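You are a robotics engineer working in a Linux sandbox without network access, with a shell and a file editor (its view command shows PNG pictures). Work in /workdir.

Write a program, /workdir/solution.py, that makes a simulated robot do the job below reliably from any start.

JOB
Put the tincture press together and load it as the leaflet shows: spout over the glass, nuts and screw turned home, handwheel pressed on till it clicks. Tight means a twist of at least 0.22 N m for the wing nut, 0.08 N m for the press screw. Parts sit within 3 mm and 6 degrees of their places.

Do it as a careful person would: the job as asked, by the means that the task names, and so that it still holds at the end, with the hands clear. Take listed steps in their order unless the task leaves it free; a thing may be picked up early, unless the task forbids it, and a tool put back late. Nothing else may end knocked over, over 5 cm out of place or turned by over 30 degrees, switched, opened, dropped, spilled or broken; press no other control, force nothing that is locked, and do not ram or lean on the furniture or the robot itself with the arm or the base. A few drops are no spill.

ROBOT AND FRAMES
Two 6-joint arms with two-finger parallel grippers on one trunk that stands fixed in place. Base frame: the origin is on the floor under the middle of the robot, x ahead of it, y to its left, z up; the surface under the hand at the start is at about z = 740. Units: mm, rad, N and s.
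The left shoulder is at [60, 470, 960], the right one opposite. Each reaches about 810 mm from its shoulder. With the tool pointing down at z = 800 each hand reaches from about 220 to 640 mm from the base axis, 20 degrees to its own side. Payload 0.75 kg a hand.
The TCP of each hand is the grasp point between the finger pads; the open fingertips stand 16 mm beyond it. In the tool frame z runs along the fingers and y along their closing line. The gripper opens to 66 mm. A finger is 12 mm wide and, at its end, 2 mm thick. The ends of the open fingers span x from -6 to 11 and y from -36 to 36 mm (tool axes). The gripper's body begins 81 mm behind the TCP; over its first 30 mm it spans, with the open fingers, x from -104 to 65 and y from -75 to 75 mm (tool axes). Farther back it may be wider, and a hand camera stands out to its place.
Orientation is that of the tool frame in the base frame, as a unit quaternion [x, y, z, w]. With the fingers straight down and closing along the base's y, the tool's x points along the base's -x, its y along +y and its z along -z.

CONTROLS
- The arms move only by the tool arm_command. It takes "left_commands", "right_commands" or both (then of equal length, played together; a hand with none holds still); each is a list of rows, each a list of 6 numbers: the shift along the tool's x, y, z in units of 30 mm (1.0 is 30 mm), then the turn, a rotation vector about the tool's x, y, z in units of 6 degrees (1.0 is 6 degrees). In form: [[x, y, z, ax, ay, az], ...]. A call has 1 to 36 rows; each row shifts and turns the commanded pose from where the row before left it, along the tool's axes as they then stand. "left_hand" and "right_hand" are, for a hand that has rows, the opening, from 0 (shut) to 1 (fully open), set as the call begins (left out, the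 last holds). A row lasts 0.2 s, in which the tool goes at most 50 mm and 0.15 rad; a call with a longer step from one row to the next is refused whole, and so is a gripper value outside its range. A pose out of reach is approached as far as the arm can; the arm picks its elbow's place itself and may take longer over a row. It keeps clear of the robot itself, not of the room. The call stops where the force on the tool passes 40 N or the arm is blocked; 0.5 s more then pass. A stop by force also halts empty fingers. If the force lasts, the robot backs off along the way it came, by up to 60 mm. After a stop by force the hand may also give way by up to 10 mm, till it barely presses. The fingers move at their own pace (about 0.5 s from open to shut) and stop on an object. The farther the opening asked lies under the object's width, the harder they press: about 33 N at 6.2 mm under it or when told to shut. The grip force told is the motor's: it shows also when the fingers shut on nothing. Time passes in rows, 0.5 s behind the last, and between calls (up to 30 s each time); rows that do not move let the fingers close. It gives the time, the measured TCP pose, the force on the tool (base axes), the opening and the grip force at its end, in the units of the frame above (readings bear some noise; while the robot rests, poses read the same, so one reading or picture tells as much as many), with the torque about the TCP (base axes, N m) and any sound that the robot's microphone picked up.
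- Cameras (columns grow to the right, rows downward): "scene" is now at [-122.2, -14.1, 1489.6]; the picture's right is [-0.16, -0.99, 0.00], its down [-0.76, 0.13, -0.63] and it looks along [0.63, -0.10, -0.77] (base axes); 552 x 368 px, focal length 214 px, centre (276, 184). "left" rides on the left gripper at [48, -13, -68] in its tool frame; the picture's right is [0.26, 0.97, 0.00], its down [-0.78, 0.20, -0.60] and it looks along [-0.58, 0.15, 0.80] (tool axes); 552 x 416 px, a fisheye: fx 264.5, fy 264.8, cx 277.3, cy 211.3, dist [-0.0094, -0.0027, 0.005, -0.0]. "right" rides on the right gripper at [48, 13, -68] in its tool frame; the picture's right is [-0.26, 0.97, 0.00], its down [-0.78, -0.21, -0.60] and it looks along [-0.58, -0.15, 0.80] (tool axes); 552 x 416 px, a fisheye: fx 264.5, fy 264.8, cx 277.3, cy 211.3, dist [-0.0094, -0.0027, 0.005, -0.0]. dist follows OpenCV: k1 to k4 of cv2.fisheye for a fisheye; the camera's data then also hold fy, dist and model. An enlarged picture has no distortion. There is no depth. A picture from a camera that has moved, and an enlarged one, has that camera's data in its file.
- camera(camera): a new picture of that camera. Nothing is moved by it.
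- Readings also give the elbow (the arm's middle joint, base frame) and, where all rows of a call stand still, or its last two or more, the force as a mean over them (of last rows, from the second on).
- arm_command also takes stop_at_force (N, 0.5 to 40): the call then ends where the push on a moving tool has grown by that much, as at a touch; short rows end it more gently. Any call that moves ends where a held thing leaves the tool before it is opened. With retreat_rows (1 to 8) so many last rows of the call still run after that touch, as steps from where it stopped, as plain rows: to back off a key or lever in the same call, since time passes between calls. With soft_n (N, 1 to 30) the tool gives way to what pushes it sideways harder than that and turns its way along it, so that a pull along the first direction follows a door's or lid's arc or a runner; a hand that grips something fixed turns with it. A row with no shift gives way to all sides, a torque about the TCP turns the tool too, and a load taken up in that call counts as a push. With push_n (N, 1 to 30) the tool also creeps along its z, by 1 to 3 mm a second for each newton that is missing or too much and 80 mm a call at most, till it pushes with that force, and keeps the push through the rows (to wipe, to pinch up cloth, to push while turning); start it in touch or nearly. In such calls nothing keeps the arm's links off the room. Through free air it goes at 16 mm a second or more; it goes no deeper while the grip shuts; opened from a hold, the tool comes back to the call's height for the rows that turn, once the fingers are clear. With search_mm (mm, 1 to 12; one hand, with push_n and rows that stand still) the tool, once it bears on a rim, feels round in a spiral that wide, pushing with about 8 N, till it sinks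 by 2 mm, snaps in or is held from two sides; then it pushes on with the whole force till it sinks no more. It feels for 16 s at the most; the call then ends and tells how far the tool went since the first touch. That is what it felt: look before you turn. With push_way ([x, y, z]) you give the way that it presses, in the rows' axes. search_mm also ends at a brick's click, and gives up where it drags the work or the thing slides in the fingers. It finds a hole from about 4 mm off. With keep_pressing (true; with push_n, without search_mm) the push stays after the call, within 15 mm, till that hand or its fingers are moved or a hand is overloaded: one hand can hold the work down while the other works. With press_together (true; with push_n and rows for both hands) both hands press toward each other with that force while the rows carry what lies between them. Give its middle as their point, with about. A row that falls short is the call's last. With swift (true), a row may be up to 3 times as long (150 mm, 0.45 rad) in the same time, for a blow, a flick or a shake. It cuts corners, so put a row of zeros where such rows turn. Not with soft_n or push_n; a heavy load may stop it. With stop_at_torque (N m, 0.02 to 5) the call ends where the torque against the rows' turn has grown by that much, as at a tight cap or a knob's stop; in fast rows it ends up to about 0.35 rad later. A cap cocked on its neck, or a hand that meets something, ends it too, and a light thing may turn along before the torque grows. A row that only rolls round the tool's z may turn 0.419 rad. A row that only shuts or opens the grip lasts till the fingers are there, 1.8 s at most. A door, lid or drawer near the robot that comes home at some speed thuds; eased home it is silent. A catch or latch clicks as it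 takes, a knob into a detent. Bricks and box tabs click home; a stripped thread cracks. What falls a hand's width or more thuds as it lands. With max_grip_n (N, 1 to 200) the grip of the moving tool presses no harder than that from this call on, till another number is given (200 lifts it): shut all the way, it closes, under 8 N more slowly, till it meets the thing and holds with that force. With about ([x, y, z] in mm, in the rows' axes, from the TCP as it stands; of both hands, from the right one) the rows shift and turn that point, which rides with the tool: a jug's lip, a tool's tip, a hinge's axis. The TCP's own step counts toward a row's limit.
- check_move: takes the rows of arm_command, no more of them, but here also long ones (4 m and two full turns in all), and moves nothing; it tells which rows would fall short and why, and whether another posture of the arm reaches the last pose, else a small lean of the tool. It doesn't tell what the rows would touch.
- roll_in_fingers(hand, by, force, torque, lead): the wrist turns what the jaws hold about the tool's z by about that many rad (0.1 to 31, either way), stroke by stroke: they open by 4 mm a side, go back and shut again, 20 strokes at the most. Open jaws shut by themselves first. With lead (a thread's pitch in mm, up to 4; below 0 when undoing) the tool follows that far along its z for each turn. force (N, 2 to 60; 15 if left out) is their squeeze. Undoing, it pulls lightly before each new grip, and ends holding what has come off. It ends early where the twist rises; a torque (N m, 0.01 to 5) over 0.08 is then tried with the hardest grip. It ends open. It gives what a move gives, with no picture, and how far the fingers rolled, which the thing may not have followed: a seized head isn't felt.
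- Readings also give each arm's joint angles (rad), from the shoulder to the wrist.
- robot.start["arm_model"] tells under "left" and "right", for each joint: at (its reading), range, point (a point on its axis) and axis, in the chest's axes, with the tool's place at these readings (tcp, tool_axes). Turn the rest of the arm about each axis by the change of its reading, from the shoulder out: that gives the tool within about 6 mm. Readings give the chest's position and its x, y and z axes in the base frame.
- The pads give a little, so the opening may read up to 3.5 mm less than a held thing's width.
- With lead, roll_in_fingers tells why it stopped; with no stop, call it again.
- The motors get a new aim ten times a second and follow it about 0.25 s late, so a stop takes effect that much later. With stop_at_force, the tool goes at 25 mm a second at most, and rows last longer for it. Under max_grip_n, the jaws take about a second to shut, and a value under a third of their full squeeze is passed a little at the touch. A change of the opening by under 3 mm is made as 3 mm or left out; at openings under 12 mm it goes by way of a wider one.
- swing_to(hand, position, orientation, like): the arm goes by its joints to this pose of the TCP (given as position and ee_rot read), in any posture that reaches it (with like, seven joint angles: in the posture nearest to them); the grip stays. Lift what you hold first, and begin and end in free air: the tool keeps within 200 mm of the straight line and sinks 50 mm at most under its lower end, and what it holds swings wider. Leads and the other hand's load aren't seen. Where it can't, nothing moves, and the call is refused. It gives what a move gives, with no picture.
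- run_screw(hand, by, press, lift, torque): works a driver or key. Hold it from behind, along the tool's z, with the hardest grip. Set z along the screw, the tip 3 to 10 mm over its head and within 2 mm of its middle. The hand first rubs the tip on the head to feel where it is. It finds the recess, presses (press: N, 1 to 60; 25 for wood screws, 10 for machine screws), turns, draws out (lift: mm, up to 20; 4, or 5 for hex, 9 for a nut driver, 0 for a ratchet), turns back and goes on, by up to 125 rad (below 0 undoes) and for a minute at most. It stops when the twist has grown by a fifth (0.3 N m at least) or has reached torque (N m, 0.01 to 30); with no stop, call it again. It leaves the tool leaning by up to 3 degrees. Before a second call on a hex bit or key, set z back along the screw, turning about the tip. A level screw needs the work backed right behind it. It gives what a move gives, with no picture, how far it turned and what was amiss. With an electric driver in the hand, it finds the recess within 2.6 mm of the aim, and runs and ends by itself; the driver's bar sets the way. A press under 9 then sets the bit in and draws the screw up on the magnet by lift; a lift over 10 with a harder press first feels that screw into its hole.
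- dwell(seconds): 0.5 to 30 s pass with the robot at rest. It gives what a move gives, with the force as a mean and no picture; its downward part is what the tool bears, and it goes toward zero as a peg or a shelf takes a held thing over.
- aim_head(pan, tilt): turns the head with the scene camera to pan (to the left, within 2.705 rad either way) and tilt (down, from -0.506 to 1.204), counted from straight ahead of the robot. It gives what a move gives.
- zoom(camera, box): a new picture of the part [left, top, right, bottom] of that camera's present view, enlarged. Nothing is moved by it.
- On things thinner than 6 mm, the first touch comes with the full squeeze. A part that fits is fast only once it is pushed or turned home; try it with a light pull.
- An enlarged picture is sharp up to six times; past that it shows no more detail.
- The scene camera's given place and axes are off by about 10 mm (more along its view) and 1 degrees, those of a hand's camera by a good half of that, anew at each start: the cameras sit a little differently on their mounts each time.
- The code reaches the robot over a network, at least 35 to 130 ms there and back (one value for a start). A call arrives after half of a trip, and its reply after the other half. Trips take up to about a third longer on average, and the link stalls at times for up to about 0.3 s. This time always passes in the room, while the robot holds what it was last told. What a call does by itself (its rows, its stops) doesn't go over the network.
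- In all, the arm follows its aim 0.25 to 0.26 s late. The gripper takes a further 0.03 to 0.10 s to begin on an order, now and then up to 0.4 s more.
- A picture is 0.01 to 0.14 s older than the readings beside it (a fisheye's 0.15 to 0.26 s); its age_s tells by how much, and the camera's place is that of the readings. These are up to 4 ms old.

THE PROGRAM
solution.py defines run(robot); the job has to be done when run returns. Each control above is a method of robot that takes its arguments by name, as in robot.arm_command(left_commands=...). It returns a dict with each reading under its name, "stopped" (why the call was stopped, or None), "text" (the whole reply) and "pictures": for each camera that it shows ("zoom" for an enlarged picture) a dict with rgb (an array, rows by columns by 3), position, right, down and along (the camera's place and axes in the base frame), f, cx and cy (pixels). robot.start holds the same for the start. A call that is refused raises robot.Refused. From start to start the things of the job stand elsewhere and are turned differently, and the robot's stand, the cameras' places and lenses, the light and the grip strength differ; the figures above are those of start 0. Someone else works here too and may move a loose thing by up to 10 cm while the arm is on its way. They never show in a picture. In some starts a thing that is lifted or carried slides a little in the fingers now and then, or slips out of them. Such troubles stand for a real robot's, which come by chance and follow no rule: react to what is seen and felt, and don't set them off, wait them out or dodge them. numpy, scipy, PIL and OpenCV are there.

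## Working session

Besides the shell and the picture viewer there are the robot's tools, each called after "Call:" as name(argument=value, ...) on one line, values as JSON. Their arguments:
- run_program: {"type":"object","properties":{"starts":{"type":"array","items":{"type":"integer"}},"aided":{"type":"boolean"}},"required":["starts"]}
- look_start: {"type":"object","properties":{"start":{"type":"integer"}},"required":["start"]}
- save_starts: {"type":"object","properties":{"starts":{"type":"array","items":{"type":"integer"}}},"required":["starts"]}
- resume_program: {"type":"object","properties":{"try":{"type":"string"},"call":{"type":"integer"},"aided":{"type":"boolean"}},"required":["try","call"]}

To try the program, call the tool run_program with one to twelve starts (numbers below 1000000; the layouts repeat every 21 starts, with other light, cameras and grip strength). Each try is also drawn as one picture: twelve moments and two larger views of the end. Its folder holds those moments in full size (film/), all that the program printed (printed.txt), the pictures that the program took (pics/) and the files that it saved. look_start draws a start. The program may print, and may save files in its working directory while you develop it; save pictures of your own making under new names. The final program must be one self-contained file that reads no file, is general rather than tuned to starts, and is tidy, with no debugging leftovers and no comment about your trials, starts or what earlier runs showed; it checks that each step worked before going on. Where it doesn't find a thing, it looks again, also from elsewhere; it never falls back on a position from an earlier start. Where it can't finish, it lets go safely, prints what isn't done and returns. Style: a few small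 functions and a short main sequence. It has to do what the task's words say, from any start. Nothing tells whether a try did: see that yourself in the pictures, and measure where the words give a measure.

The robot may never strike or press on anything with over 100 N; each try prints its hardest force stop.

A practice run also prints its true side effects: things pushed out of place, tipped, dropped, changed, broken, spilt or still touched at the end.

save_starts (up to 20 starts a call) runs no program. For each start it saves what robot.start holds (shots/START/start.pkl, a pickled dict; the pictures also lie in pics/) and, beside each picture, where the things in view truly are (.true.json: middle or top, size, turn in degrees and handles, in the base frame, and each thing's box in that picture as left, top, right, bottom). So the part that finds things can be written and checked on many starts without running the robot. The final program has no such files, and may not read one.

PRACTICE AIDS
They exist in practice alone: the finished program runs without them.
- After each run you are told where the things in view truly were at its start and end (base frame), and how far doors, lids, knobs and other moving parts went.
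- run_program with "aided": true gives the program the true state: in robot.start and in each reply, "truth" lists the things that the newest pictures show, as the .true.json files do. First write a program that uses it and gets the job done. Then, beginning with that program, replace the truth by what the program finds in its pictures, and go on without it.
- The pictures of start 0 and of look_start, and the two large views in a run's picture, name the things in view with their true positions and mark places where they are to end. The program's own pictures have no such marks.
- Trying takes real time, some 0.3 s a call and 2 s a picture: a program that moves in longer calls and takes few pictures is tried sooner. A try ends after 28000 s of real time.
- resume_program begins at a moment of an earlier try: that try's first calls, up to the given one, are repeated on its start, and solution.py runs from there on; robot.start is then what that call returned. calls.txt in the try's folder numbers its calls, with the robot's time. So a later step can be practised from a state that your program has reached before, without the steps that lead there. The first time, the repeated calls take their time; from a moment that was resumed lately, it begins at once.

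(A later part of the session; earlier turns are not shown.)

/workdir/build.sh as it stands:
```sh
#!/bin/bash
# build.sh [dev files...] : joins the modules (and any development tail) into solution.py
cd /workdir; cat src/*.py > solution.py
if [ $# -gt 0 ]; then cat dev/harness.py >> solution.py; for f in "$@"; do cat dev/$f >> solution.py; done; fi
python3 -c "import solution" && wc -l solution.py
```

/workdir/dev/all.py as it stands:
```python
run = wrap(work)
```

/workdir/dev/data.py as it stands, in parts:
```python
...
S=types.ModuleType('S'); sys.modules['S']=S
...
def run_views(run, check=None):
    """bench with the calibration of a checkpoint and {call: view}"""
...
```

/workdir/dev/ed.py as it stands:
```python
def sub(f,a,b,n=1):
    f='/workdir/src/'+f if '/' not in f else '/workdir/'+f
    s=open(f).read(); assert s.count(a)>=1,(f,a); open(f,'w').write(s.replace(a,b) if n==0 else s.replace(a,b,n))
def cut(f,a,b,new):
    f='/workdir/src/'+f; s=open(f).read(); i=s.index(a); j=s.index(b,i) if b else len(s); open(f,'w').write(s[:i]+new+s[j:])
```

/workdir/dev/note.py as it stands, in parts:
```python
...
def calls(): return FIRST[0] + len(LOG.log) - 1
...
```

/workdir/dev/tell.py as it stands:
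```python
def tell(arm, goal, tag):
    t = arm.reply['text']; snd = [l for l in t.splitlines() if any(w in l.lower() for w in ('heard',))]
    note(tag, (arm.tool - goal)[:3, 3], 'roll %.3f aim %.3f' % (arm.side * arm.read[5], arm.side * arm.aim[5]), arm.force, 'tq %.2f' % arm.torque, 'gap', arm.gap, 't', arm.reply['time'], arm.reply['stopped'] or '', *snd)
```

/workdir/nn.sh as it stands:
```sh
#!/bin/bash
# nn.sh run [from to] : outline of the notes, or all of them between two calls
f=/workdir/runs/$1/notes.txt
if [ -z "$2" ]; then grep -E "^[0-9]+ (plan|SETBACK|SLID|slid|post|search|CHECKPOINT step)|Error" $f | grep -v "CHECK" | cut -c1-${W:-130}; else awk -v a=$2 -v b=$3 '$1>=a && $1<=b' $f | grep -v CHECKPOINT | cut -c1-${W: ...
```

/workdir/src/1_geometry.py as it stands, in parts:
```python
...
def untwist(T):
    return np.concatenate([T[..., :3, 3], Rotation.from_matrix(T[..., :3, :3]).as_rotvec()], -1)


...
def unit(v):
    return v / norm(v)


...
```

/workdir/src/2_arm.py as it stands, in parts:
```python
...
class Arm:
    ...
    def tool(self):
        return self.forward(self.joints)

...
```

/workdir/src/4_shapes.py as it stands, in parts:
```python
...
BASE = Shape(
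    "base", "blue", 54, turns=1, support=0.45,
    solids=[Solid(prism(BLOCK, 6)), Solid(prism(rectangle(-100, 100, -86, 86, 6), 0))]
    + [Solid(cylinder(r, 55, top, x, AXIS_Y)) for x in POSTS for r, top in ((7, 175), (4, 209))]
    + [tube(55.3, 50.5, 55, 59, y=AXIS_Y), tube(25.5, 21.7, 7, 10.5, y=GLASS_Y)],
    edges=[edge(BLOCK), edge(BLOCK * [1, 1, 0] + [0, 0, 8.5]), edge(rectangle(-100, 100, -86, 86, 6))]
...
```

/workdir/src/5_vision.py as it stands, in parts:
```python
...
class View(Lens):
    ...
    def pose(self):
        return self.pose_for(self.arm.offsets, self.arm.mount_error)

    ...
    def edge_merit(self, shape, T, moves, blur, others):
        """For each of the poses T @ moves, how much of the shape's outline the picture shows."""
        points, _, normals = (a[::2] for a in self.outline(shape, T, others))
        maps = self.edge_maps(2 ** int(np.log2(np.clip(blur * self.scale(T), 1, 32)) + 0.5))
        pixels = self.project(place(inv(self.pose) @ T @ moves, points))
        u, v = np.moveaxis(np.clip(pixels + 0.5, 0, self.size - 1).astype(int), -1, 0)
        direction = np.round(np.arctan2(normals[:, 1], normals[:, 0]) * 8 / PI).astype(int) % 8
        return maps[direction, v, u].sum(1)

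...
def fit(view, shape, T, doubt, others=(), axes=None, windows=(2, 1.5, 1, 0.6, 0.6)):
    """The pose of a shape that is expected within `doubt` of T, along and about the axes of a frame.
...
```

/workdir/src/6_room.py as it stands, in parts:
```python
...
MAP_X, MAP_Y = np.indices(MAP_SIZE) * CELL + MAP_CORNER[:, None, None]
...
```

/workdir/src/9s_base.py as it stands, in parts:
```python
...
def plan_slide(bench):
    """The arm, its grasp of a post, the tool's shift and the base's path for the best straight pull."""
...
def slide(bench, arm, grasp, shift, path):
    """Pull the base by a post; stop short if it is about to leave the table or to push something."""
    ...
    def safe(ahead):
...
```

Call:
run_program(starts=[0,5,2,8,13,1,3,20])

```text
start 0: the program ran to its end; ended at 838 s after 277 calls; force stops 0; side effects: none; picture: runs/032_start0/film.png
truly, at the start (base frame, mm): tincture press base middle [608.0, -79.0, 844.0], turned 93.0 degrees; dram glass middle [322.0, 360.0, 762.0], turned 3.0 degrees; spouted drip pan middle [405.0, 95.0, 749.0], turned 114.0 degrees; grooved drain disc middle [266.0, 125.0, 745.0], turned -76.0 degrees; perforated sleeve middle [325.0, 261.0, 772.0], turned -2.0 degrees; muslin herb bundle middle [412.0, 358.0, 760.0], turned -26.0 degrees; black press plate middle [373.0, -337.0, 757.0], turned -75.0 degrees; green crossbar middle [332.0, -155.0, 751.0], turned 94.0 degrees; wing nut middle [377.0, -9.0, 748.0], turned -178.0 degrees; wing nut middle [438.0, -98.0, 748.0], turned -107.0 degrees; press screw middle [468.0, -268.0, 803.0], turned -73.0 degrees; red handwheel middle [234.0, -338.0, 750.0], turned -23.0 degrees; press screw holder middle [468.0, -268.0, 760.0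], turned -73.0 degrees
truly, at the end (base frame, mm): tincture press base middle [608.0, -79.0, 844.0], turned 93.0 degrees; dram glass middle [322.0, 360.0, 762.0], turned 3.0 degrees; spouted drip pan middle [405.0, 95.0, 749.0], turned 114.0 degrees; grooved drain disc middle [266.0, 125.0, 745.0], turned -76.0 degrees; perforated sleeve middle [325.0, 261.0, 772.0], turned -2.0 degrees; muslin herb bundle middle [412.0, 358.0, 760.0], turned -26.0 degrees; black press plate middle [373.0, -337.0, 757.0], turned -75.0 degrees; green crossbar middle [332.0, -155.0, 751.0], turned 94.0 degrees; wing nut middle [377.0, -9.0, 748.0], turned -178.0 degrees; wing nut middle [438.0, -98.0, 748.0], turned -107.0 degrees; press screw middle [468.0, -268.0, 803.0], turned -73.0 degrees; red handwheel middle [234.0, -338.0, 750.0], turned -23.0 degrees; press screw holder middle [468.0, -268.0, 760.0], turned -73.0 degrees
<run_path>.Setback: the base could not be measured
real 487 6 setbacks 303 MB

start 5: the program ran to its end; ended at 918 s after 287 calls; force stops 0; side effects: none; picture: runs/032_start5/film.png
truly, at the start (base frame, mm): tincture press base middle [492.0, -82.0, 844.0], turned -77.0 degrees; dram glass middle [316.0, 395.0, 762.0], turned 29.0 degrees; spouted drip pan middle [337.0, 113.0, 749.0], turned -80.0 degrees; grooved drain disc middle [275.0, 274.0, 745.0], turned 174.0 degrees; perforated sleeve middle [480.0, 206.0, 772.0], turned -7.0 degrees; muslin herb bundle middle [364.0, 243.0, 760.0], turned 175.0 degrees; black press plate middle [286.0, -30.0, 757.0], turned 11.0 degrees; green crossbar middle [323.0, -304.0, 751.0], turned 84.0 degrees; wing nut middle [310.0, -127.0, 748.0], turned 33.0 degrees;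 wing nut middle [297.0, -501.0, 748.0], turned 45.0 degrees; press screw middle [595.0, -303.0, 803.0], turned -126.0 degrees; red handwheel middle [250.0, -351.0, 750.0], turned -93.0 degrees; press screw holder middle [595.0, -303.0, 760.0], turned -126.0 degrees
truly, at the end (base frame, mm): tincture press base middle [492.0, -82.0, 844.0], turned -77.0 degrees; dram glass middle [316.0, 395.0, 762.0], turned 29.0 degrees; spouted drip pan middle [337.0, 113.0, 749.0], turned -80.0 degrees; grooved drain disc middle [275.0, 274.0, 745.0], turned 174.0 degrees; perforated sleeve middle [480.0, 206.0, 772.0], turned -7.0 degrees; muslin herb bundle middle [364.0, 243.0, 760.0], turned 175.0 degrees; black press plate middle [286.0, -30.0, 757.0], turned 11.0 degrees; green crossbar middle [323.0, -304.0, 751.0], turned 84.0 degrees; wing nut middle [310.0, -127.0, 748.0], turned 33.0 degrees; wing nut middle [297.0, -501.0, 748.0], turned 45.0 degrees; press screw middle [595.0, -303.0, 803.0], turned -126.0 degrees; red handwheel middle [250.0, -351.0, 750.0], turned -93.0 degrees; press screw holder middle [595.0, -303.0, 760.0], turned -126.0 degrees
<run_path>.Setback: the base could not be measured
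real 515 6 setbacks 302 MB

start 2: the program ran to its end; ended at 878 s after 286 calls; force stops 0; side effects: none; picture: runs/032_start2/film.png
truly, at the start (base frame, mm): tincture press base middle [590.0, 25.0, 844.0], turned 105.0 degrees; dram glass middle [354.0, 24.0, 762.0], turned 57.0 degrees; spouted drip pan middle [617.0, 290.0, 749.0], turned -11.0 degrees; grooved drain disc middle [340.0, 332.0, 745.0], turned 64.0 degrees; perforated sleeve middle [432.0, 286.0, 772.0], turned -83.0 degrees; muslin herb bundle middle [395.0, 426.0, 760.0], turned -117.0 degrees; black press plate middle [405.0, 191.0, 757.0], turned -80.0 degrees; green crossbar middle [390.0, -330.0, 751.0], turned -150.0 degrees; wing nut middle [293.0, -157.0, 748.0], turned -3.0 degrees; wing nut middle [347.0, -123.0, 748.0], turned -81.0 degrees; press screw middle [596.0, -152.0, 803.0], turned -124.0 degrees; red handwheel middle [435.0, -216.0, 750.0], turned 68.0 degrees; press screw holder middle [596.0, -153.0, 760.0], turned -124.0 degrees; tincture press leaflet middle [826.0, 326.0, 873.0], turned -89.0 degrees
truly, at the end (base frame, mm): tincture press base middle [590.0, 25.0, 844.0], turned 105.0 degrees; dram glass middle [354.0, 24.0, 762.0], turned 57.0 degrees; spouted drip pan middle [617.0, 290.0, 749.0], turned -11.0 degrees; grooved drain disc middle [340.0, 332.0, 745.0], turned 64.0 degrees; perforated sleeve middle [432.0, 286.0, 772.0], turned -83.0 degrees; muslin herb bundle middle [395.0, 426.0, 760.0], turned -117.0 degrees; black press plate middle [405.0, 191.0, 757.0], turned -80.0 degrees; green crossbar middle [390.0, -330.0, 751.0], turned -150.0 degrees; wing nut middle [293.0, -157.0, 748.0], turned -3.0 degrees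; wing nut middle [347.0, -123.0, 748.0], turned -81.0 degrees; press screw middle [596.0, -152.0, 803.0], turned -124.0 degrees; red handwheel middle [435.0, -216.0, 750.0], turned 68.0 degrees; press screw holder middle [596.0, -153.0, 760.0], turned -124.0 degrees
<run_path>.Setback: the base could not be measured
real 522 6 setbacks 298 MB

start 8: the program ran to its end; ended at 865 s after 279 calls; force stops 0; side effects: none; picture: runs/032_start8/film.png
truly, at the start (base frame, mm): tincture press base middle [604.0, 2.0, 844.0], turned 101.0 degrees; dram glass middle [375.0, 311.0, 762.0], turned -168.0 degrees; spouted drip pan middle [548.0, 227.0, 749.0], turned -96.0 degrees; grooved drain disc middle [437.0, 455.0, 745.0], turned 33.0 degrees; perforated sleeve middle [336.0, 218.0, 772.0], turned 114.0 degrees; muslin herb bundle middle [331.0, -37.0, 760.0], turned 160.0 degrees; black press plate middle [389.0, -186.0, 757.0], turned 155.0 degrees; green crossbar middle [664.0, -267.0, 751.0], turned 80.0 degrees; wing nut middle [454.0, 13.0, 748.0], turned 88.0 degrees; wing nut middle [420.0, -379.0, 748.0], turned 46.0 degrees; press screw middle [575.0, -289.0, 803.0], turned -122.0 degrees; red handwheel middle [281.0, -243.0, 750.0], turned -55.0 degrees; press screw holder middle [575.0, -289.0, 760.0], turned -122.0 degrees
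truly, at the end (base frame, mm): tincture press base middle [604.0, 2.0, 844.0], turned 101.0 degrees; dram glass middle [375.0, 311.0, 762.0], turned -168.0 degrees; spouted drip pan middle [548.0, 227.0, 749.0], turned -96.0 degrees; grooved drain disc middle [437.0, 455.0, 745.0], turned 33.0 degrees; perforated sleeve middle [336.0, 218.0, 772.0], turned 114.0 degrees; muslin herb bundle middle [331.0, -37.0, 760.0], turned 160.0 degrees; black press plate middle [389.0, -186.0, 757.0], turned 155.0 degrees; green crossbar middle [664.0, -267.0, 751.0], turned 80.0 degrees; wing nut middle [454.0, 13.0, 748.0], turned 88.0 degrees; wing nut middle [420.0, -379.0, 748.0], turned 46.0 degrees; press screw middle [575.0, -289.0, 803.0], turned -122.0 degrees; red handwheel middle [281.0, -243.0, 750.0], turned -55.0 degrees; press screw holder middle [575.0, -289.0, 760.0], turned -122.0 degrees
<run_path>.Setback: the base could not be measured
real 511 6 setbacks 303 MB

start 13: the program ran to its end; ended at 892 s after 285 calls; force stops 0; side effects: none; picture: runs/032_start13/film.png
truly, at the start (base frame, mm): tincture press base middle [483.0, 137.0, 844.0], turned -100.0 degrees; dram glass middle [469.0, 499.0, 762.0], turned -10.0 degrees; spouted drip pan middle [612.0, 412.0, 749.0], turned -40.0 degrees; grooved drain disc middle [328.0, 272.0, 745.0], turned -14.0 degrees; perforated sleeve middle [401.0, 398.0, 772.0], turned -161.0 degrees; muslin herb bundle middle [445.0, 303.0, 760.0], turned -157.0 degrees; black press plate middle [419.0, -231.0, 757.0], turned -18.0 degrees; green crossbar middle [645.0, 116.0, 751.0], turned -91.0 degrees; wing nut middle [388.0, -33.0, 748.0], turned -151.0 degrees; wing nut middle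 [529.0, -9.0, 748.0], turned -17.0 degrees; press screw middle [567.0, -89.0, 803.0], turned -72.0 degrees; red handwheel middle [452.0, -117.0, 750.0], turned -119.0 degrees; press screw holder middle [567.0, -89.0, 760.0], turned -72.0 degrees
truly, at the end (base frame, mm): tincture press base middle [483.0, 137.0, 844.0], turned -100.0 degrees; dram glass middle [469.0, 499.0, 762.0], turned -10.0 degrees; spouted drip pan middle [612.0, 412.0, 749.0], turned -40.0 degrees; grooved drain disc middle [328.0, 272.0, 745.0], turned -14.0 degrees; perforated sleeve middle [401.0, 398.0, 772.0], turned -161.0 degrees; muslin herb bundle middle [445.0, 303.0, 760.0], turned -157.0 degrees; black press plate middle [419.0, -231.0, 757.0], turned -18.0 degrees; green crossbar middle [645.0, 116.0, 751.0], turned -91.0 degrees; wing nut middle [388.0, -33.0, 748.0], turned -151.0 degrees; wing nut middle [529.0, -9.0, 748.0], turned -17.0 degrees; press screw middle [567.0, -89.0, 803.0], turned -72.0 degrees; red handwheel middle [452.0, -117.0, 750.0], turned -119.0 degrees; press screw holder middle [567.0, -89.0, 760.0], turned -72.0 degrees
<run_path>.Setback: the base could not be measured
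real 519 6 setbacks 303 MB

start 1: the program ran to its end; ended at 879 s after 284 calls; force stops 0; side effects: none; picture: runs/032_start1/film.png
truly, at the start (base frame, mm): tincture press base middle [414.0, 47.0, 844.0], turned 14.0 degrees; dram glass middle [250.0, 37.0, 762.0], turned 69.0 degrees; spouted drip pan middle [472.0, 264.0, 749.0], turned 76.0 degrees; grooved drain disc middle [254.0, 373.0, 745.0], turned 108.0 degrees; perforated sleeve middle [469.0, 432.0, 772.0], turned -27.0 degrees; muslin herb bundle middle [236.0, 159.0, 760.0], turned -46.0 degrees; black press plate middle [233.0, -46.0, 757.0], turned 90.0 degrees; green crossbar middle [416.0, -110.0, 751.0], turned -3.0 degrees; wing nut middle [422.0, -377.0, 748.0], turned -97.0 degrees; wing nut middle [356.0, -332.0, 748.0], turned -26.0 degrees; press screw middle [441.0, -221.0, 803.0], turned -105.0 degrees; red handwheel middle [263.0, -190.0, 750.0], turned 160.0 degrees; press screw holder middle [441.0, -221.0, 760.0], turned -105.0 degrees
truly, at the end (base frame, mm): tincture press base middle [414.0, 47.0, 844.0], turned 14.0 degrees; dram glass middle [250.0, 37.0, 762.0], turned 69.0 degrees; spouted drip pan middle [472.0, 264.0, 749.0], turned 76.0 degrees; grooved drain disc middle [254.0, 373.0, 745.0], turned 108.0 degrees; perforated sleeve middle [469.0, 432.0, 772.0], turned -27.0 degrees; muslin herb bundle middle [236.0, 159.0, 760.0], turned -46.0 degrees; black press plate middle [233.0, -46.0, 757.0], turned 90.0 degrees; green crossbar middle [416.0, -110.0, 751.0], turned -3.0 degrees; wing nut middle [422.0, -377.0, 748.0], turned -97.0 degrees; wing nut middle [356.0, -332.0, 748.0], turned -26.0 degrees; press screw middle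 [441.0, -221.0, 803.0], turned -105.0 degrees; red handwheel middle [263.0, -190.0, 750.0], turned 160.0 degrees; press screw holder middle [441.0, -221.0, 760.0], turned -105.0 degrees
<run_path>.Setback: the base could not be measured
real 495 6 setbacks 305 MB

start 3: the program ran to its end; ended at 911 s after 291 calls; force stops 0; side effects: none; picture: runs/032_start3/film.png
truly, at the start (base frame, mm): tincture press base middle [475.0, 36.0, 844.0], turned 133.0 degrees; dram glass middle [247.0, 43.0, 762.0], turned -98.0 degrees; spouted drip pan middle [429.0, 298.0, 749.0], turned -68.0 degrees; grooved drain disc middle [269.0, 328.0, 745.0], turned 70.0 degrees; perforated sleeve middle [299.0, 442.0, 772.0], turned 163.0 degrees; muslin herb bundle middle [247.0, 203.0, 760.0], turned -180.0 degrees; black press plate middle [468.0, -311.0, 757.0], turned 82.0 degrees; green crossbar middle [289.0, -197.0, 751.0], turned 55.0 degrees; wing nut middle [194.0, -68.0, 748.0], turned -166.0 degrees; wing nut middle [258.0, -23.0, 748.0], turned 40.0 degrees; press screw middle [418.0, -181.0, 803.0], turned -105.0 degrees; red handwheel middle [509.0, -179.0, 750.0], turned 115.0 degrees; press screw holder middle [418.0, -181.0, 760.0], turned -105.0 degrees; tincture press leaflet middle [635.0, 410.0, 873.0], turned -90.0 degrees
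truly, at the end (base frame, mm): tincture press base middle [475.0, 36.0, 844.0], turned 133.0 degrees; dram glass middle [247.0, 43.0, 762.0], turned -98.0 degrees; spouted drip pan middle [429.0, 298.0, 749.0], turned -68.0 degrees; grooved drain disc middle [269.0, 328.0, 745.0], turned 70.0 degrees; perforated sleeve middle [299.0, 442.0, 772.0], turned 163.0 degrees; muslin herb bundle middle [247.0, 203.0, 760.0], turned -180.0 degrees; black press plate middle [468.0, -311.0, 757.0], turned 82.0 degrees; green crossbar middle [289.0, -197.0, 751.0], turned 55.0 degrees; wing nut middle [194.0, -68.0, 748.0], turned -166.0 degrees; wing nut middle [258.0, -23.0, 748.0], turned 40.0 degrees; press screw middle [418.0, -181.0, 803.0], turned -105.0 degrees; red handwheel middle [509.0, -179.0, 750.0], turned 115.0 degrees; press screw holder middle [418.0, -181.0, 760.0], turned -105.0 degrees; tincture press leaflet middle [635.0, 410.0, 873.0], turned -90.0 degrees
<run_path>.Setback: the base could not be measured
real 544 6 setbacks 309 MB

start 20: the program ran to its end; ended at 861 s after 280 calls; force stops 0; side effects: none; picture: runs/032_start20/film.png
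truly, at the start (base frame, mm): tincture press base middle [473.0, -6.0, 844.0], turned -98.0 degrees; dram glass middle [255.0, 137.0, 762.0], turned -172.0 degrees; spouted drip pan middle [502.0, 213.0, 749.0], turned -62.0 degrees; grooved drain disc middle [294.0, -2.0, 745.0], turned -179.0 degrees; perforated sleeve middle [512.0, 400.0, 772.0], turned -33.0 degrees; muslin herb bundle middle [345.0, 303.0, 760.0], turned 146.0 degrees; black press plate middle [284.0, -114.0, 757.0], turned 104.0 degrees; green crossbar middle [669.0, -153.0, 751.0], turned 72.0 degrees; wing nut middle [418.0, -231.0, 748.0], turned 90.0 degrees; wing nut middle [305.0, -308.0, 748.0], turned -59.0 degrees; press screw middle [484.0, -228.0, 803.0], turned -100.0 degrees; red handwheel middle [385.0, -416.0, 750.0], turned -92.0 degrees; press screw holder middle [484.0, -228.0, 760.0], turned -100.0 degrees
truly, at the end (base frame, mm): tincture press base middle [473.0, -6.0, 844.0], turned -98.0 degrees; dram glass middle [255.0, 137.0, 762.0], turned -172.0 degrees; spouted drip pan middle [502.0, 213.0, 749.0], turned -62.0 degrees; grooved drain disc middle [294.0, -2.0, 745.0], turned -179.0 degrees; perforated sleeve middle [512.0, 400.0, 772.0], turned -33.0 degrees; muslin herb bundle middle [345.0, 303.0, 760.0], turned 146.0 degrees; black press plate middle [284.0, -114.0, 757.0], turned 104.0 degrees; green crossbar middle [669.0, -153.0, 751.0], turned 72.0 degrees; wing nut middle [418.0, -231.0, 748.0], turned 90.0 degrees; wing nut middle [305.0, -308.0, 748.0], turned -59.0 degrees; press screw middle [484.0, -228.0, 803.0], turned -100.0 degrees; red handwheel middle [385.0, -416.0, 750.0], turned -92.0 degrees; press screw holder middle [484.0, -228.0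, 760.0], turned -100.0 degrees; tincture press leaflet middle [770.0, 182.0, 873.0], turned -91.0 degrees
<run_path>.Setback: the base could not be measured
real 499 6 setbacks 305 MB
```

```bash
cd /workdir/dev; cat > t38.py <<'EOF'
from data import *
b,get=run_views('031_start14','surveyed')
for c in get.calls[8:14]:
    v=get(c); T,s=fit(v,BASE,b.base.pose@pose(12,-9,3,.04),1.4*np.array([18,18,12,.035,.035,.05]),windows=(3,3,2,1.5,1,1,1)); print(c,round(s,2),untwist(inv(b.base.pose)@T)*DEG)
EOF
python3 t38.py; python3 - <<'EOF'
from ed import *
sub('5_vision.py','maps[direction, v, u].sum(1)','maps[direction, v, u].sum(1, dtype=float)')
EOF
echo; python3 t38.py; tail -12 /tmp/mon.txt; nproc
```

```text
22 0.0 [12.   -9.    3.    0.    0.    2.29]
25 0.0 [12.   -9.    3.    0.    0.    2.29]
27 0.0 [12.   -9.    3.    0.    0.    2.29]
29 0.0 [12.   -9.    3.    0.    0.    2.29]
32 0.0 [12.   -9.    3.    0.    0.    2.29]
35 0.0 [12.   -9.    3.    0.    0.    2.29]

22 0.9 [ 0.07 -0.49 -0.56  0.05 -0.08 -0.03]
25 0.87 [ 0.38 -0.47  0.93  0.03 -0.22 -0.02]
27 0.9 [-0.14  0.21 -0.01  0.07  0.06  0.04]
29 0.88 [ 1.13 -0.66  0.31 -0.28 -0.15  0.22]
32 0.9 [-0.83  0.55  0.99 -0.19  0.14 -0.07]
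35 0.85 [ 0.65 -0.14 -0.52  0.02 -0.34 -0.08]
21:23:40
Mem:            3984        1749        1717          13         747        2234
  RSS %CPU     TIME COMMAND
21:25:40
Mem:            3984         372        3035          13         808        3612
  RSS %CPU     TIME COMMAND
15436  0.5 00:01:41 /process_api --firecracker-init --addr 0.0.0.0:2024 --max-ws-buffer-size 32768 --block-loc
2
```

```bash
cd /workdir/dev; cat > t39.py <<'EOF'
from data import *
b,get=run_views('031_start8','slide'); b.inside=np.float32(MAP_X-250)
arm,grasp,shift,path=plan_slide(b)
c=max(c for c in get.calls if c<185); v=get(c); print(c,arm.name,v.arm.name)
arm.look=lambda *a:v
def drag(bench,arm,part,grasp,shift,safe):
    print(safe(unit(shift)*24),safe(-unit(shift)*24))
S.drag=drag; S.find_lost=lambda b:print([p.shape.name for p in b.everything if p.lost])
S.slide(b,arm,grasp,shift,path)
print([ (g.tool[0, 3] + 30 * g.tool[0, 2] < 0)==(i<len(BASE.grasps)/2) for i,g in enumerate(BASE.grasps)].count(False))
EOF
python3 t39.py; cd ..; ./build.sh note.py tell.py all.py
```

```text
slide 163+9 right [-102.1 -174.1] [ 394.7 -120.5] turn -63 short [-37.5] holder [158.2 113.6 148.  132.7  85.3]
183 right right
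track 0.84 [-0.1  4.6 -0.6 -0.   0.  -2.2] 45.0 43.0
track 0.79 [-0.3  3.8 -1.1  0.1 -0.  -2.4] 45.0 51.0
True True
['base', 'bundle', 'plate']
SLID [101.4 -82.2   0.    0.    0.   62.6] [86.5] margin 74.0
0
1725 solution.py
```

Call:
run_program(starts=[0,5,2,8,13,1,3,20,4,6])

```text
start 0: the program ran to its end; ended at 2009 s after 833 calls; force stops 1, the hardest at 54 N; side effects: none; picture: runs/033_start0/film.png
truly, at the start (base frame, mm): tincture press base middle [608.0, -79.0, 844.0], turned 93.0 degrees; dram glass middle [322.0, 360.0, 762.0], turned 3.0 degrees; spouted drip pan middle [405.0, 95.0, 749.0], turned 114.0 degrees; grooved drain disc middle [266.0, 125.0, 745.0], turned -76.0 degrees; perforated sleeve middle [325.0, 261.0, 772.0], turned -2.0 degrees; muslin herb bundle middle [412.0, 358.0, 760.0], turned -26.0 degrees; black press plate middle [373.0, -337.0, 757.0], turned -75.0 degrees; green crossbar middle [332.0, -155.0, 751.0], turned 94.0 degrees; wing nut middle [377.0, -9.0, 748.0], turned -178.0 degrees; wing nut middle [438.0, -98.0, 748.0], turned -107.0 degrees; press screw middle [468.0, -268.0, 803.0], turned -73.0 degrees; red handwheel middle [234.0, -338.0, 750.0], turned -23.0 degrees; press screw holder middle [468.0, -268.0, 760.0], turned -73.0 degrees
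truly, at the end (base frame, mm): tincture press base middle [346.0, -55.0, 844.0], turned 178.0 degrees; dram glass middle [348.0, 4.0, 770.0], turned -58.0 degrees; spouted drip pan middle [347.0, -63.0, 805.0], turned 176.0 degrees; perforated sleeve middle [346.0, -81.0, 832.0], turned 135.0 degrees; black press plate middle [346.0, -80.0, 867.0], turned 104.0 degrees; green crossbar middle [345.0, -81.0, 926.0], turned -2.0 degrees; wing nut middle [270.0, -78.0, 942.0], turned 66.0 degrees; wing nut middle [420.0, -83.0, 942.0], turned -87.0 degrees; press screw middle [345.0, -81.0, 934.0], turned -91.0 degrees; red handwheel middle [251.0, -343.0, 750.0], turned -6.0 degrees; press screw holder middle [467.0, -268.0, 760.0], turned -73.0 degrees
<run_path>.Setback: the handwheel is not in the hand as it should be
real 1624 7 setbacks 684 MB

start 5: the program ran to its end; ended at 1829 s after 738 calls; force stops 0; side effects: press basket is still touched; picture: runs/033_start5/film.png
truly, at the start (base frame, mm): tincture press base middle [492.0, -82.0, 844.0], turned -77.0 degrees; dram glass middle [316.0, 395.0, 762.0], turned 29.0 degrees; spouted drip pan middle [337.0, 113.0, 749.0], turned -80.0 degrees; grooved drain disc middle [275.0, 274.0, 745.0], turned 174.0 degrees; perforated sleeve middle [480.0, 206.0, 772.0], turned -7.0 degrees; muslin herb bundle middle [364.0, 243.0, 760.0], turned 175.0 degrees; black press plate middle [286.0, -30.0, 757.0], turned 11.0 degrees; green crossbar middle [323.0, -304.0, 751.0], turned 84.0 degrees; wing nut middle [310.0, -127.0, 748.0], turned 33.0 degrees; wing nut middle [297.0, -501.0, 748.0], turned 45.0 degrees; press screw middle [595.0, -303.0, 803.0], turned -126.0 degrees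; red handwheel middle [250.0, -351.0, 750.0], turned -93.0 degrees; press screw holder middle [595.0, -303.0, 760.0], turned -126.0 degrees
truly, at the end (base frame, mm): tincture press base middle [338.0, -94.0, 844.0], turned -9.0 degrees; dram glass middle [329.0, -151.0, 770.0], turned 80.0 degrees; spouted drip pan middle [338.0, -85.0, 805.0], turned -11.0 degrees; grooved drain disc middle [341.0, -67.0, 805.0], turned -108.0 degrees; perforated sleeve middle [302.0, 469.0, 1034.0], turned 12.0 degrees; muslin herb bundle middle [339.0, -62.0, 830.0], turned -154.0 degrees; black press plate middle [340.0, -69.0, 867.0], turned -72.0 degrees; green crossbar middle [342.0, -69.0, 926.0], turned -9.0 degrees; wing nut middle [416.0, -80.0, 942.0], turned -58.0 degrees; wing nut middle [268.0, -57.0, 942.0], turned -121.0 degrees; press screw middle [342.0, -69.0, 934.0], turned 36.0 degrees; red handwheel middle [342.0, -69.0, 990.0], turned 126.0 degrees
real 1754 0 setbacks 360 MB

start 2: the program ran to its end; ended at 2870 s after 1155 calls; force stops 0; side effects: none; picture: runs/033_start2/film.png
truly, at the start (base frame, mm): tincture press base middle [590.0, 25.0, 844.0], turned 105.0 degrees; dram glass middle [354.0, 24.0, 762.0], turned 57.0 degrees; spouted drip pan middle [617.0, 290.0, 749.0], turned -11.0 degrees; grooved drain disc middle [340.0, 332.0, 745.0], turned 64.0 degrees; perforated sleeve middle [432.0, 286.0, 772.0], turned -83.0 degrees; muslin herb bundle middle [395.0, 426.0, 760.0], turned -117.0 degrees; black press plate middle [405.0, 191.0, 757.0], turned -80.0 degrees; green crossbar middle [390.0, -330.0, 751.0], turned -150.0 degrees; wing nut middle [293.0, -157.0, 748.0], turned -3.0 degrees;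 wing nut middle [347.0, -123.0, 748.0], turned -81.0 degrees; press screw middle [596.0, -152.0, 803.0], turned -124.0 degrees; red handwheel middle [435.0, -216.0, 750.0], turned 68.0 degrees; press screw holder middle [596.0, -153.0, 760.0], turned -124.0 degrees; tincture press leaflet middle [826.0, 326.0, 873.0], turned -89.0 degrees
truly, at the end (base frame, mm): tincture press base middle [390.0, -108.0, 844.0], turned 126.0 degrees; dram glass middle [437.0, -74.0, 770.0], turned -9.0 degrees; spouted drip pan middle [384.0, -112.0, 805.0], turned 126.0 degrees; perforated sleeve middle [369.0, -123.0, 832.0], turned 47.0 degrees; black press plate middle [368.0, -124.0, 867.0], turned 43.0 degrees; green crossbar middle [369.0, -123.0, 926.0], turned -54.0 degrees; wing nut middle [325.0, -62.0, 942.0], turned 13.0 degrees; wing nut middle [413.0, -184.0, 942.0], turned 26.0 degrees; press screw middle [596.0, -152.0, 803.0], turned -124.0 degrees; red handwheel middle [547.0, 142.0, 750.0], turned 86.0 degrees
<run_path>.Setback: the wing nut cannot be found
real 2214 8 setbacks 446 MB

start 8: the program ran to its end; ended at 2359 s after 969 calls; force stops 0; side effects: none; picture: runs/033_start8/film.png
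truly, at the start (base frame, mm): tincture press base middle [604.0, 2.0, 844.0], turned 101.0 degrees; dram glass middle [375.0, 311.0, 762.0], turned -168.0 degrees; spouted drip pan middle [548.0, 227.0, 749.0], turned -96.0 degrees; grooved drain disc middle [437.0, 455.0, 745.0], turned 33.0 degrees; perforated sleeve middle [336.0, 218.0, 772.0], turned 114.0 degrees; muslin herb bundle middle [331.0, -37.0, 760.0], turned 160.0 degrees; black press plate middle [389.0, -186.0, 757.0], turned 155.0 degrees; green crossbar middle [664.0, -267.0, 751.0], turned 80.0 degrees; wing nut middle [454.0, 13.0, 748.0], turned 88.0 degrees; wing nut middle [420.0, -379.0, 748.0], turned 46.0 degrees; press screw middle [575.0, -289.0, 803.0], turned -122.0 degrees; red handwheel middle [281.0, -243.0, 750.0], turned -55.0 degrees; press screw holder middle [575.0, -289.0, 760.0], turned -122.0 degrees
truly, at the end (base frame, mm): tincture press base middle [414.0, -196.0, 844.0], turned 52.0 degrees; dram glass middle [459.0, -232.0, 770.0], turned -113.0 degrees; spouted drip pan middle [408.0, -192.0, 805.0], turned 52.0 degrees; perforated sleeve middle [395.0, -181.0, 832.0], turned -17.0 degrees; muslin herb bundle middle [394.0, -179.0, 830.0], turned 137.0 degrees; black press plate middle [395.0, -181.0, 867.0], turned -152.0 degrees; green crossbar middle [393.0, -180.0, 926.0], turned 52.0 degrees; wing nut middle [347.0, -239.0, 942.0], turned 118.0 degrees; wing nut middle [440.0, -121.0, 942.0], turned 87.0 degrees; press screw middle [393.0, -180.0, 934.0], turned 157.0 degrees; red handwheel middle [393.0, -180.0, 990.0], turned -113.0 degrees; press screw holder middle [545.0, -272.0, 760.0], turned -123.0 degrees
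real 1842 11 setbacks 437 MB

start 13: the program ran to its end; ended at 1313 s after 556 calls; force stops 0; side effects: none; picture: runs/033_start13/film.png
truly, at the start (base frame, mm): tincture press base middle [483.0, 137.0, 844.0], turned -100.0 degrees; dram glass middle [469.0, 499.0, 762.0], turned -10.0 degrees; spouted drip pan middle [612.0, 412.0, 749.0], turned -40.0 degrees; grooved drain disc middle [328.0, 272.0, 745.0], turned -14.0 degrees; perforated sleeve middle [401.0, 398.0, 772.0], turned -161.0 degrees; muslin herb bundle middle [445.0, 303.0, 760.0], turned -157.0 degrees; black press plate middle [419.0, -231.0, 757.0], turned -18.0 degrees; green crossbar middle [645.0, 116.0, 751.0], turned -91.0 degrees; wing nut middle [388.0, -33.0, 748.0], turned -151.0 degrees; wing nut middle [529.0, -9.0, 748.0], turned -17.0 degrees; press screw middle [567.0, -89.0, 803.0], turned -72.0 degrees; red handwheel middle [452.0, -117.0, 750.0], turned -119.0 degrees; press screw holder middle [567.0, -89.0, 760.0], turned -72.0 degrees
truly, at the end (base frame, mm): tincture press base middle [382.0, -203.0, 844.0], turned -97.0 degrees; dram glass middle [325.0, -196.0, 770.0], turned 70.0 degrees; spouted drip pan middle [390.0, -204.0, 805.0], turned -98.0 degrees; grooved drain disc middle [407.0, -207.0, 805.0], turned -173.0 degrees; perforated sleeve middle [401.0, 398.0, 772.0], turned -161.0 degrees; muslin herb bundle middle [445.0, 303.0, 760.0], turned -157.0 degrees; black press plate middle [544.0, 194.0, 757.0], turned -57.0 degrees; green crossbar middle [645.0, 116.0, 751.0], turned -91.0 degrees; wing nut middle [517.0, -216.0, 751.0], turned -87.0 degrees; wing nut middle [315.0, 187.0, 751.0], turned -128.0 degrees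; press screw middle [550.0, -118.0, 803.0], turned -71.0 degrees; red handwheel middle [529.0, 278.0, 750.0], turned -37.0 degrees; press screw holder middle [550.0, -118.0, 760.0], turned -72.0 degrees
<run_path>.Setback: no hand can take the disc there
real 1049 6 setbacks 393 MB

start 1: the program ran to its end; ended at 858 s after 376 calls; force stops 0; side effects: none; picture: runs/033_start1/film.png
truly, at the start (base frame, mm): tincture press base middle [414.0, 47.0, 844.0], turned 14.0 degrees; dram glass middle [250.0, 37.0, 762.0], turned 69.0 degrees; spouted drip pan middle [472.0, 264.0, 749.0], turned 76.0 degrees; grooved drain disc middle [254.0, 373.0, 745.0], turned 108.0 degrees; perforated sleeve middle [469.0, 432.0, 772.0], turned -27.0 degrees; muslin herb bundle middle [236.0, 159.0, 760.0], turned -46.0 degrees; black press plate middle [233.0, -46.0, 757.0], turned 90.0 degrees; green crossbar middle [416.0, -110.0, 751.0], turned -3.0 degrees; wing nut middle [422.0, -377.0, 748.0], turned -97.0 degrees; wing nut middle [356.0, -332.0, 748.0], turned -26.0 degrees; press screw middle [441.0, -221.0, 803.0], turned -105.0 degrees; red handwheel middle [263.0, -190.0, 750.0], turned 160.0 degrees; press screw holder middle [441.0, -221.0, 760.0], turned -105.0 degrees
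truly, at the end (base frame, mm): tincture press base middle [295.0, 21.0, 844.0], turned 9.0 degrees; dram glass middle [304.0, -35.0, 770.0], turned 64.0 degrees; spouted drip pan middle [293.0, 29.0, 805.0], turned 8.0 degrees; grooved drain disc middle [290.0, 47.0, 805.0], turned 101.0 degrees; perforated sleeve middle [289.0, 47.0, 832.0], turned 71.0 degrees; muslin herb bundle middle [236.0, 159.0, 760.0], turned -46.0 degrees; black press plate middle [356.0, -186.0, 757.0], turned 109.0 degrees; green crossbar middle [416.0, -110.0, 751.0], turned -3.0 degrees; wing nut middle [422.0, -377.0, 748.0], turned -97.0 degrees; wing nut middle [356.0, -332.0, 748.0], turned -26.0 degrees; press screw middle [441.0, -221.0, 803.0], turned -105.0 degrees; red handwheel middle [263.0, -190.0, 750.0], turned 160.0 degrees; press screw holder middle [441.0, -221.0, 760.0], turned -105.0 degrees
<run_path>.Setback: the fingers did not get round the bundle
real 715 7 setbacks 279 MB

start 3: the program ran to its end; ended at 1505 s after 634 calls; force stops 0; side effects: none; picture: runs/033_start3/film.png
truly, at the start (base frame, mm): tincture press base middle [475.0, 36.0, 844.0], turned 133.0 degrees; dram glass middle [247.0, 43.0, 762.0], turned -98.0 degrees; spouted drip pan middle [429.0, 298.0, 749.0], turned -68.0 degrees; grooved drain disc middle [269.0, 328.0, 745.0], turned 70.0 degrees; perforated sleeve middle [299.0, 442.0, 772.0], turned 163.0 degrees; muslin herb bundle middle [247.0, 203.0, 760.0], turned -180.0 degrees; black press plate middle [468.0, -311.0, 757.0], turned 82.0 degrees; green crossbar middle [289.0, -197.0, 751.0], turned 55.0 degrees; wing nut middle [194.0, -68.0, 748.0], turned -166.0 degrees; wing nut middle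 [258.0, -23.0, 748.0], turned 40.0 degrees; press screw middle [418.0, -181.0, 803.0], turned -105.0 degrees; red handwheel middle [509.0, -179.0, 750.0], turned 115.0 degrees; press screw holder middle [418.0, -181.0, 760.0], turned -105.0 degrees; tincture press leaflet middle [635.0, 410.0, 873.0], turned -90.0 degrees
truly, at the end (base frame, mm): tincture press base middle [328.0, 48.0, 844.0], turned 60.0 degrees; dram glass middle [378.0, 19.0, 770.0], turned -38.0 degrees; spouted drip pan middle [320.0, 52.0, 805.0], turned 60.0 degrees; perforated sleeve middle [306.0, 60.0, 832.0], turned -11.0 degrees; black press plate middle [306.0, 60.0, 867.0], turned -98.0 degrees; green crossbar middle [306.0, 60.0, 926.0], turned -120.0 degrees; wing nut middle [194.0, -68.0, 748.0], turned -166.0 degrees; wing nut middle [268.0, -4.0, 942.0], turned 109.0 degrees; press screw middle [418.0, -181.0, 803.0], turned -105.0 degrees; red handwheel middle [509.0, -179.0, 750.0], turned 115.0 degrees; tincture press leaflet middle [635.0, 410.0, 873.0], turned -90.0 degrees; press screw holder middle [418.0, -181.0, 760.0], turned -105.0 degrees
<run_path>.Setback: the wing nut is not where it was
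real 1317 8 setbacks 348 MB

start 20: the program ran to its end; ended at 2454 s after 1005 calls; force stops 0; side effects: none; picture: runs/033_start20/film.png
truly, at the start (base frame, mm): tincture press base middle [473.0, -6.0, 844.0], turned -98.0 degrees; dram glass middle [255.0, 137.0, 762.0], turned -172.0 degrees; spouted drip pan middle [502.0, 213.0, 749.0], turned -62.0 degrees; grooved drain disc middle [294.0, -2.0, 745.0], turned -179.0 degrees; perforated sleeve middle [512.0, 400.0, 772.0], turned -33.0 degrees; muslin herb bundle middle [345.0, 303.0, 760.0], turned 146.0 degrees; black press plate middle [284.0, -114.0, 757.0], turned 104.0 degrees; green crossbar middle [669.0, -153.0, 751.0], turned 72.0 degrees; wing nut middle [418.0, -231.0, 748.0], turned 90.0 degrees; wing nut middle [305.0, -308.0, 748.0], turned -59.0 degrees; press screw middle [484.0, -228.0, 803.0], turned -100.0 degrees; red handwheel middle [385.0, -416.0, 750.0], turned -92.0 degrees; press screw holder middle [484.0, -228.0, 760.0], turned -100.0 degrees
truly, at the end (base frame, mm): tincture press base middle [350.0, -105.0, 844.0], turned -20.0 degrees; dram glass middle [331.0, -160.0, 770.0], turned -102.0 degrees; spouted drip pan middle [353.0, -99.0, 805.0], turned -20.0 degrees; perforated sleeve middle [360.0, -81.0, 832.0], turned 110.0 degrees; muslin herb bundle middle [361.0, -79.0, 830.0], turned 141.0 degrees; black press plate middle [361.0, -81.0, 867.0], turned 11.0 degrees; green crossbar middle [358.0, -80.0, 926.0], turned -20.0 degrees; wing nut middle [288.0, -56.0, 942.0], turned 46.0 degrees; wing nut middle [429.0, -106.0, 942.0], turned 167.0 degrees; press screw middle [358.0, -80.0, 934.0], turned 161.0 degrees; red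 handwheel middle [358.0, -80.0, 990.0], turned 161.0 degrees; press screw holder middle [482.0, -229.0, 760.0], turned -100.0 degrees
real 1940 4 setbacks 686 MB

start 4: the program ran to its end; ended at 1543 s after 679 calls; force stops 0; side effects: none; picture: runs/033_start4/film.png
truly, at the start (base frame, mm): tincture press base middle [501.0, 42.0, 844.0], turned -81.0 degrees; dram glass middle [278.0, 266.0, 762.0], turned -155.0 degrees; spouted drip pan middle [492.0, 327.0, 749.0], turned -69.0 degrees; grooved drain disc middle [246.0, 131.0, 745.0], turned -15.0 degrees; perforated sleeve middle [262.0, 450.0, 772.0], turned 111.0 degrees; muslin herb bundle middle [457.0, 522.0, 760.0], turned 6.0 degrees; black press plate middle [333.0, -250.0, 757.0], turned -150.0 degrees; green crossbar middle [328.0, 85.0, 751.0], turned -97.0 degrees; wing nut middle [230.0, 16.0, 748.0], turned -93.0 degrees; wing nut middle [582.0, -121.0, 748.0], turned 70.0 degrees; press screw middle [481.0, -136.0, 803.0], turned -89.0 degrees; red handwheel middle [315.0, -153.0, 750.0], turned 15.0 degrees; press screw holder middle [481.0, -136.0, 760.0], turned -89.0 degrees
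truly, at the end (base frame, mm): tincture press base middle [364.0, 99.0, 844.0], turned -151.0 degrees; dram glass middle [336.0, 149.0, 770.0], turned -169.0 degrees; spouted drip pan middle [367.0, 93.0, 805.0], turned -150.0 degrees; perforated sleeve middle [376.0, 77.0, 832.0], turned -141.0 degrees; black press plate middle [376.0, 78.0, 867.0], turned 29.0 degrees; green crossbar middle [377.0, 76.0, 926.0], turned 29.0 degrees; wing nut middle [230.0, 16.0, 748.0], turned -93.0 degrees; wing nut middle [582.0, -121.0, 748.0], turned 70.0 degrees; press screw middle [481.0, -136.0, 803.0], turned -89.0 degrees; red handwheel middle [315.0, -153.0, 750.0], turned 15.0 degrees; press screw holder middle [481.0, -136.0, 760.0], turned -89.0 degrees
<run_path>.Setback: the crossbar cannot be found
real 1212 11 setbacks 688 MB

start 6: the program ran to its end; ended at 543 s after 209 calls; force stops 0; side effects: none; picture: runs/033_start6/film.png
truly, at the start (base frame, mm): tincture press base middle [516.0, 40.0, 844.0], turned -93.0 degrees; dram glass middle [267.0, 266.0, 762.0], turned -172.0 degrees; spouted drip pan middle [299.0, 113.0, 749.0], turned -96.0 degrees; grooved drain disc middle [531.0, 258.0, 745.0], turned 154.0 degrees; perforated sleeve middle [465.0, 472.0, 772.0], turned 39.0 degrees; muslin herb bundle middle [244.0, 432.0, 760.0], turned 99.0 degrees; black press plate middle [293.0, -83.0, 757.0], turned 113.0 degrees; green crossbar middle [570.0, -203.0, 751.0], turned 86.0 degrees; wing nut middle [222.0, 205.0, 748.0], turned -31.0 degrees; wing nut middle [205.0, -255.0, 748.0], turned -87.0 degrees; press screw middle [452.0, -149.0, 803.0], turned -86.0 degrees; red handwheel middle [413.0, -249.0, 750.0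], turned 129.0 degrees; press screw holder middle [452.0, -149.0, 760.0], turned -86.0 degrees
truly, at the end (base frame, mm): tincture press base middle [516.0, 40.0, 844.0], turned -93.0 degrees; dram glass middle [267.0, 266.0, 762.0], turned -172.0 degrees; spouted drip pan middle [359.0, 297.0, 749.0], turned -90.0 degrees; grooved drain disc middle [531.0, 258.0, 745.0], turned 154.0 degrees; perforated sleeve middle [465.0, 472.0, 772.0], turned 39.0 degrees; muslin herb bundle middle [244.0, 432.0, 760.0], turned 99.0 degrees; black press plate middle [293.0, -83.0, 757.0], turned 113.0 degrees; green crossbar middle [570.0, -203.0, 751.0], turned 86.0 degrees; wing nut middle [222.0, 205.0, 748.0], turned -31.0 degrees; wing nut middle [205.0, -255.0, 748.0], turned -87.0 degrees; press screw middle [452.0, -149.0, 803.0], turned -86.0 degrees; red handwheel middle [413.0, -249.0, 750.0], turned 129.0 degrees; press screw holder middle [452.0, -149.0, 760.0], turned -86.0 degrees
<run_path>.Setback: the fingers did not get round the wing nut
real 495 6 setbacks 344 MB
```

```bash
cd /workdir; for s in 0 1 6 3; do echo "== $s"; grep -E "SETBACK|SLID" runs/033_start$s/notes.txt | cut -c1-140; done; ./nn.sh 033_start6 95 135
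```

```text
== 0
190 SLID [ -6.5 -15.6   1.1  -0.1  -0.3   9.6] [-9.3] margin 44.0
252 SETBACK the pan has slid in the hand [None, None]
746 SETBACK the fingers did not get round the handwheel [None, None]
761 SETBACK the fingers did not get round the handwheel [None, None]
776 SETBACK the fingers did not get round the handwheel [None, None]
791 SETBACK the fingers did not get round the handwheel [None, None]
811 SETBACK the fingers did not get round the handwheel [None, None]
828 SETBACK the handwheel is not in the hand as it should be [None, None]
== 1
107 SETBACK the fingers did not get round the plate [None, None]
156 SLID [ 48.  -22.4   1.4   0.    0.3  -9.4] [20.9] margin 94.0
181 SLID [-2.3 -1.8  1.4  0.   0.2  1.8] [-28.2] margin 20.0
306 SETBACK the fingers did not get round the bundle [None, None]
319 SETBACK the fingers did not get round the bundle [None, None]
332 SETBACK the fingers did not get round the bundle [None, None]
345 SETBACK the fingers did not get round the bundle [None, None]
358 SETBACK the fingers did not get round the bundle [None, None]
371 SETBACK the fingers did not get round the bundle [None, None]
== 6
108 SETBACK the pan is not where it was [None, None]
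152 SETBACK the fingers did not get round the wing nut [None, None]
166 SETBACK the fingers did not get round the wing nut [None, None]
178 SETBACK the fingers did not get round the wing nut [None, None]
192 SETBACK the fingers did not get round the wing nut [None, None]
204 SETBACK the fingers did not get round the wing nut [None, None]
== 3
160 SLID [ 6.7 -5.3 -0.2 -0.1 -0.3  4.5] [-22.1] margin 40.0
268 SETBACK the disc did not go into its place [None, None]
281 SETBACK the fingers did not get round the disc [None, None]
544 SETBACK the wing nut is not where it was [None, None]
583 SETBACK the wing nut is not where it was [None, None]
599 SETBACK the wing nut is not where it was [None, None]
609 SETBACK the wing nut is not where it was [None, None]
619 SETBACK the wing nut is not where it was [None, None]
629 SETBACK the wing nut is not where it was [None, None]
102 measure glass left 0.94 [-0.9 12.6  0.2  0.   0.   0. ] 
102 measure glass left 0.94 [-0.  0.  0.  0.  0. -0.] 
102 slide 115+17 left [-322.2  115.2] [297.3  99.3] turn -93 short [-30.6] holder [ 57.2  58.5  83.5 129.9 108.8]
102 plan pan left [320.3 110.7] goal [380. 272. 740.] cost 0+0+0 tilt 0.00
105 measure pan left 0.83 [ 3.7 -2.2 -2.4  0.   0.2  1.3] 
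108 measure pan left 0.01 [-0.6 -1.7  0.5 -0.   0.   0. ] 
108 SETBACK the pan is not where it was [None, None]
115 measure pan left 0.10 [12.   0.2  0.4 -0.   0.  12.3] 
123 measure pan left 0.74 [ 2.  -3.2 -0.7  0.  -0.   0.8] 
123 measure pan left 0.74 [ 0.   0.  -0.   0.  -0.  -0.1] 
123 slide 115+17 left [-322.2  115.2] [297.3  99.3] turn -93 short [-30.6] holder [ 57.2  58.5  83.5 129.9 108.8]
123 plan pan left [257.7  40.5] goal [374. 300. 740.] cost 0+0+0 tilt 0.00
126 measure pan left 0.67 [-1.1  1.2 -0.5 -0.3 -0.2 -0.2] 
130 measure pan left 0.71 [ 0.2  0.2 -0.2 -0.1 -0.1 -3.4] 
132 measure pan left 0.74 [ 0.1  0.  -0.3 -0.1 -0.1  0.4] 
133 at [ 1.   0.2 -0.1  0.2 -0.1  0.4]
```

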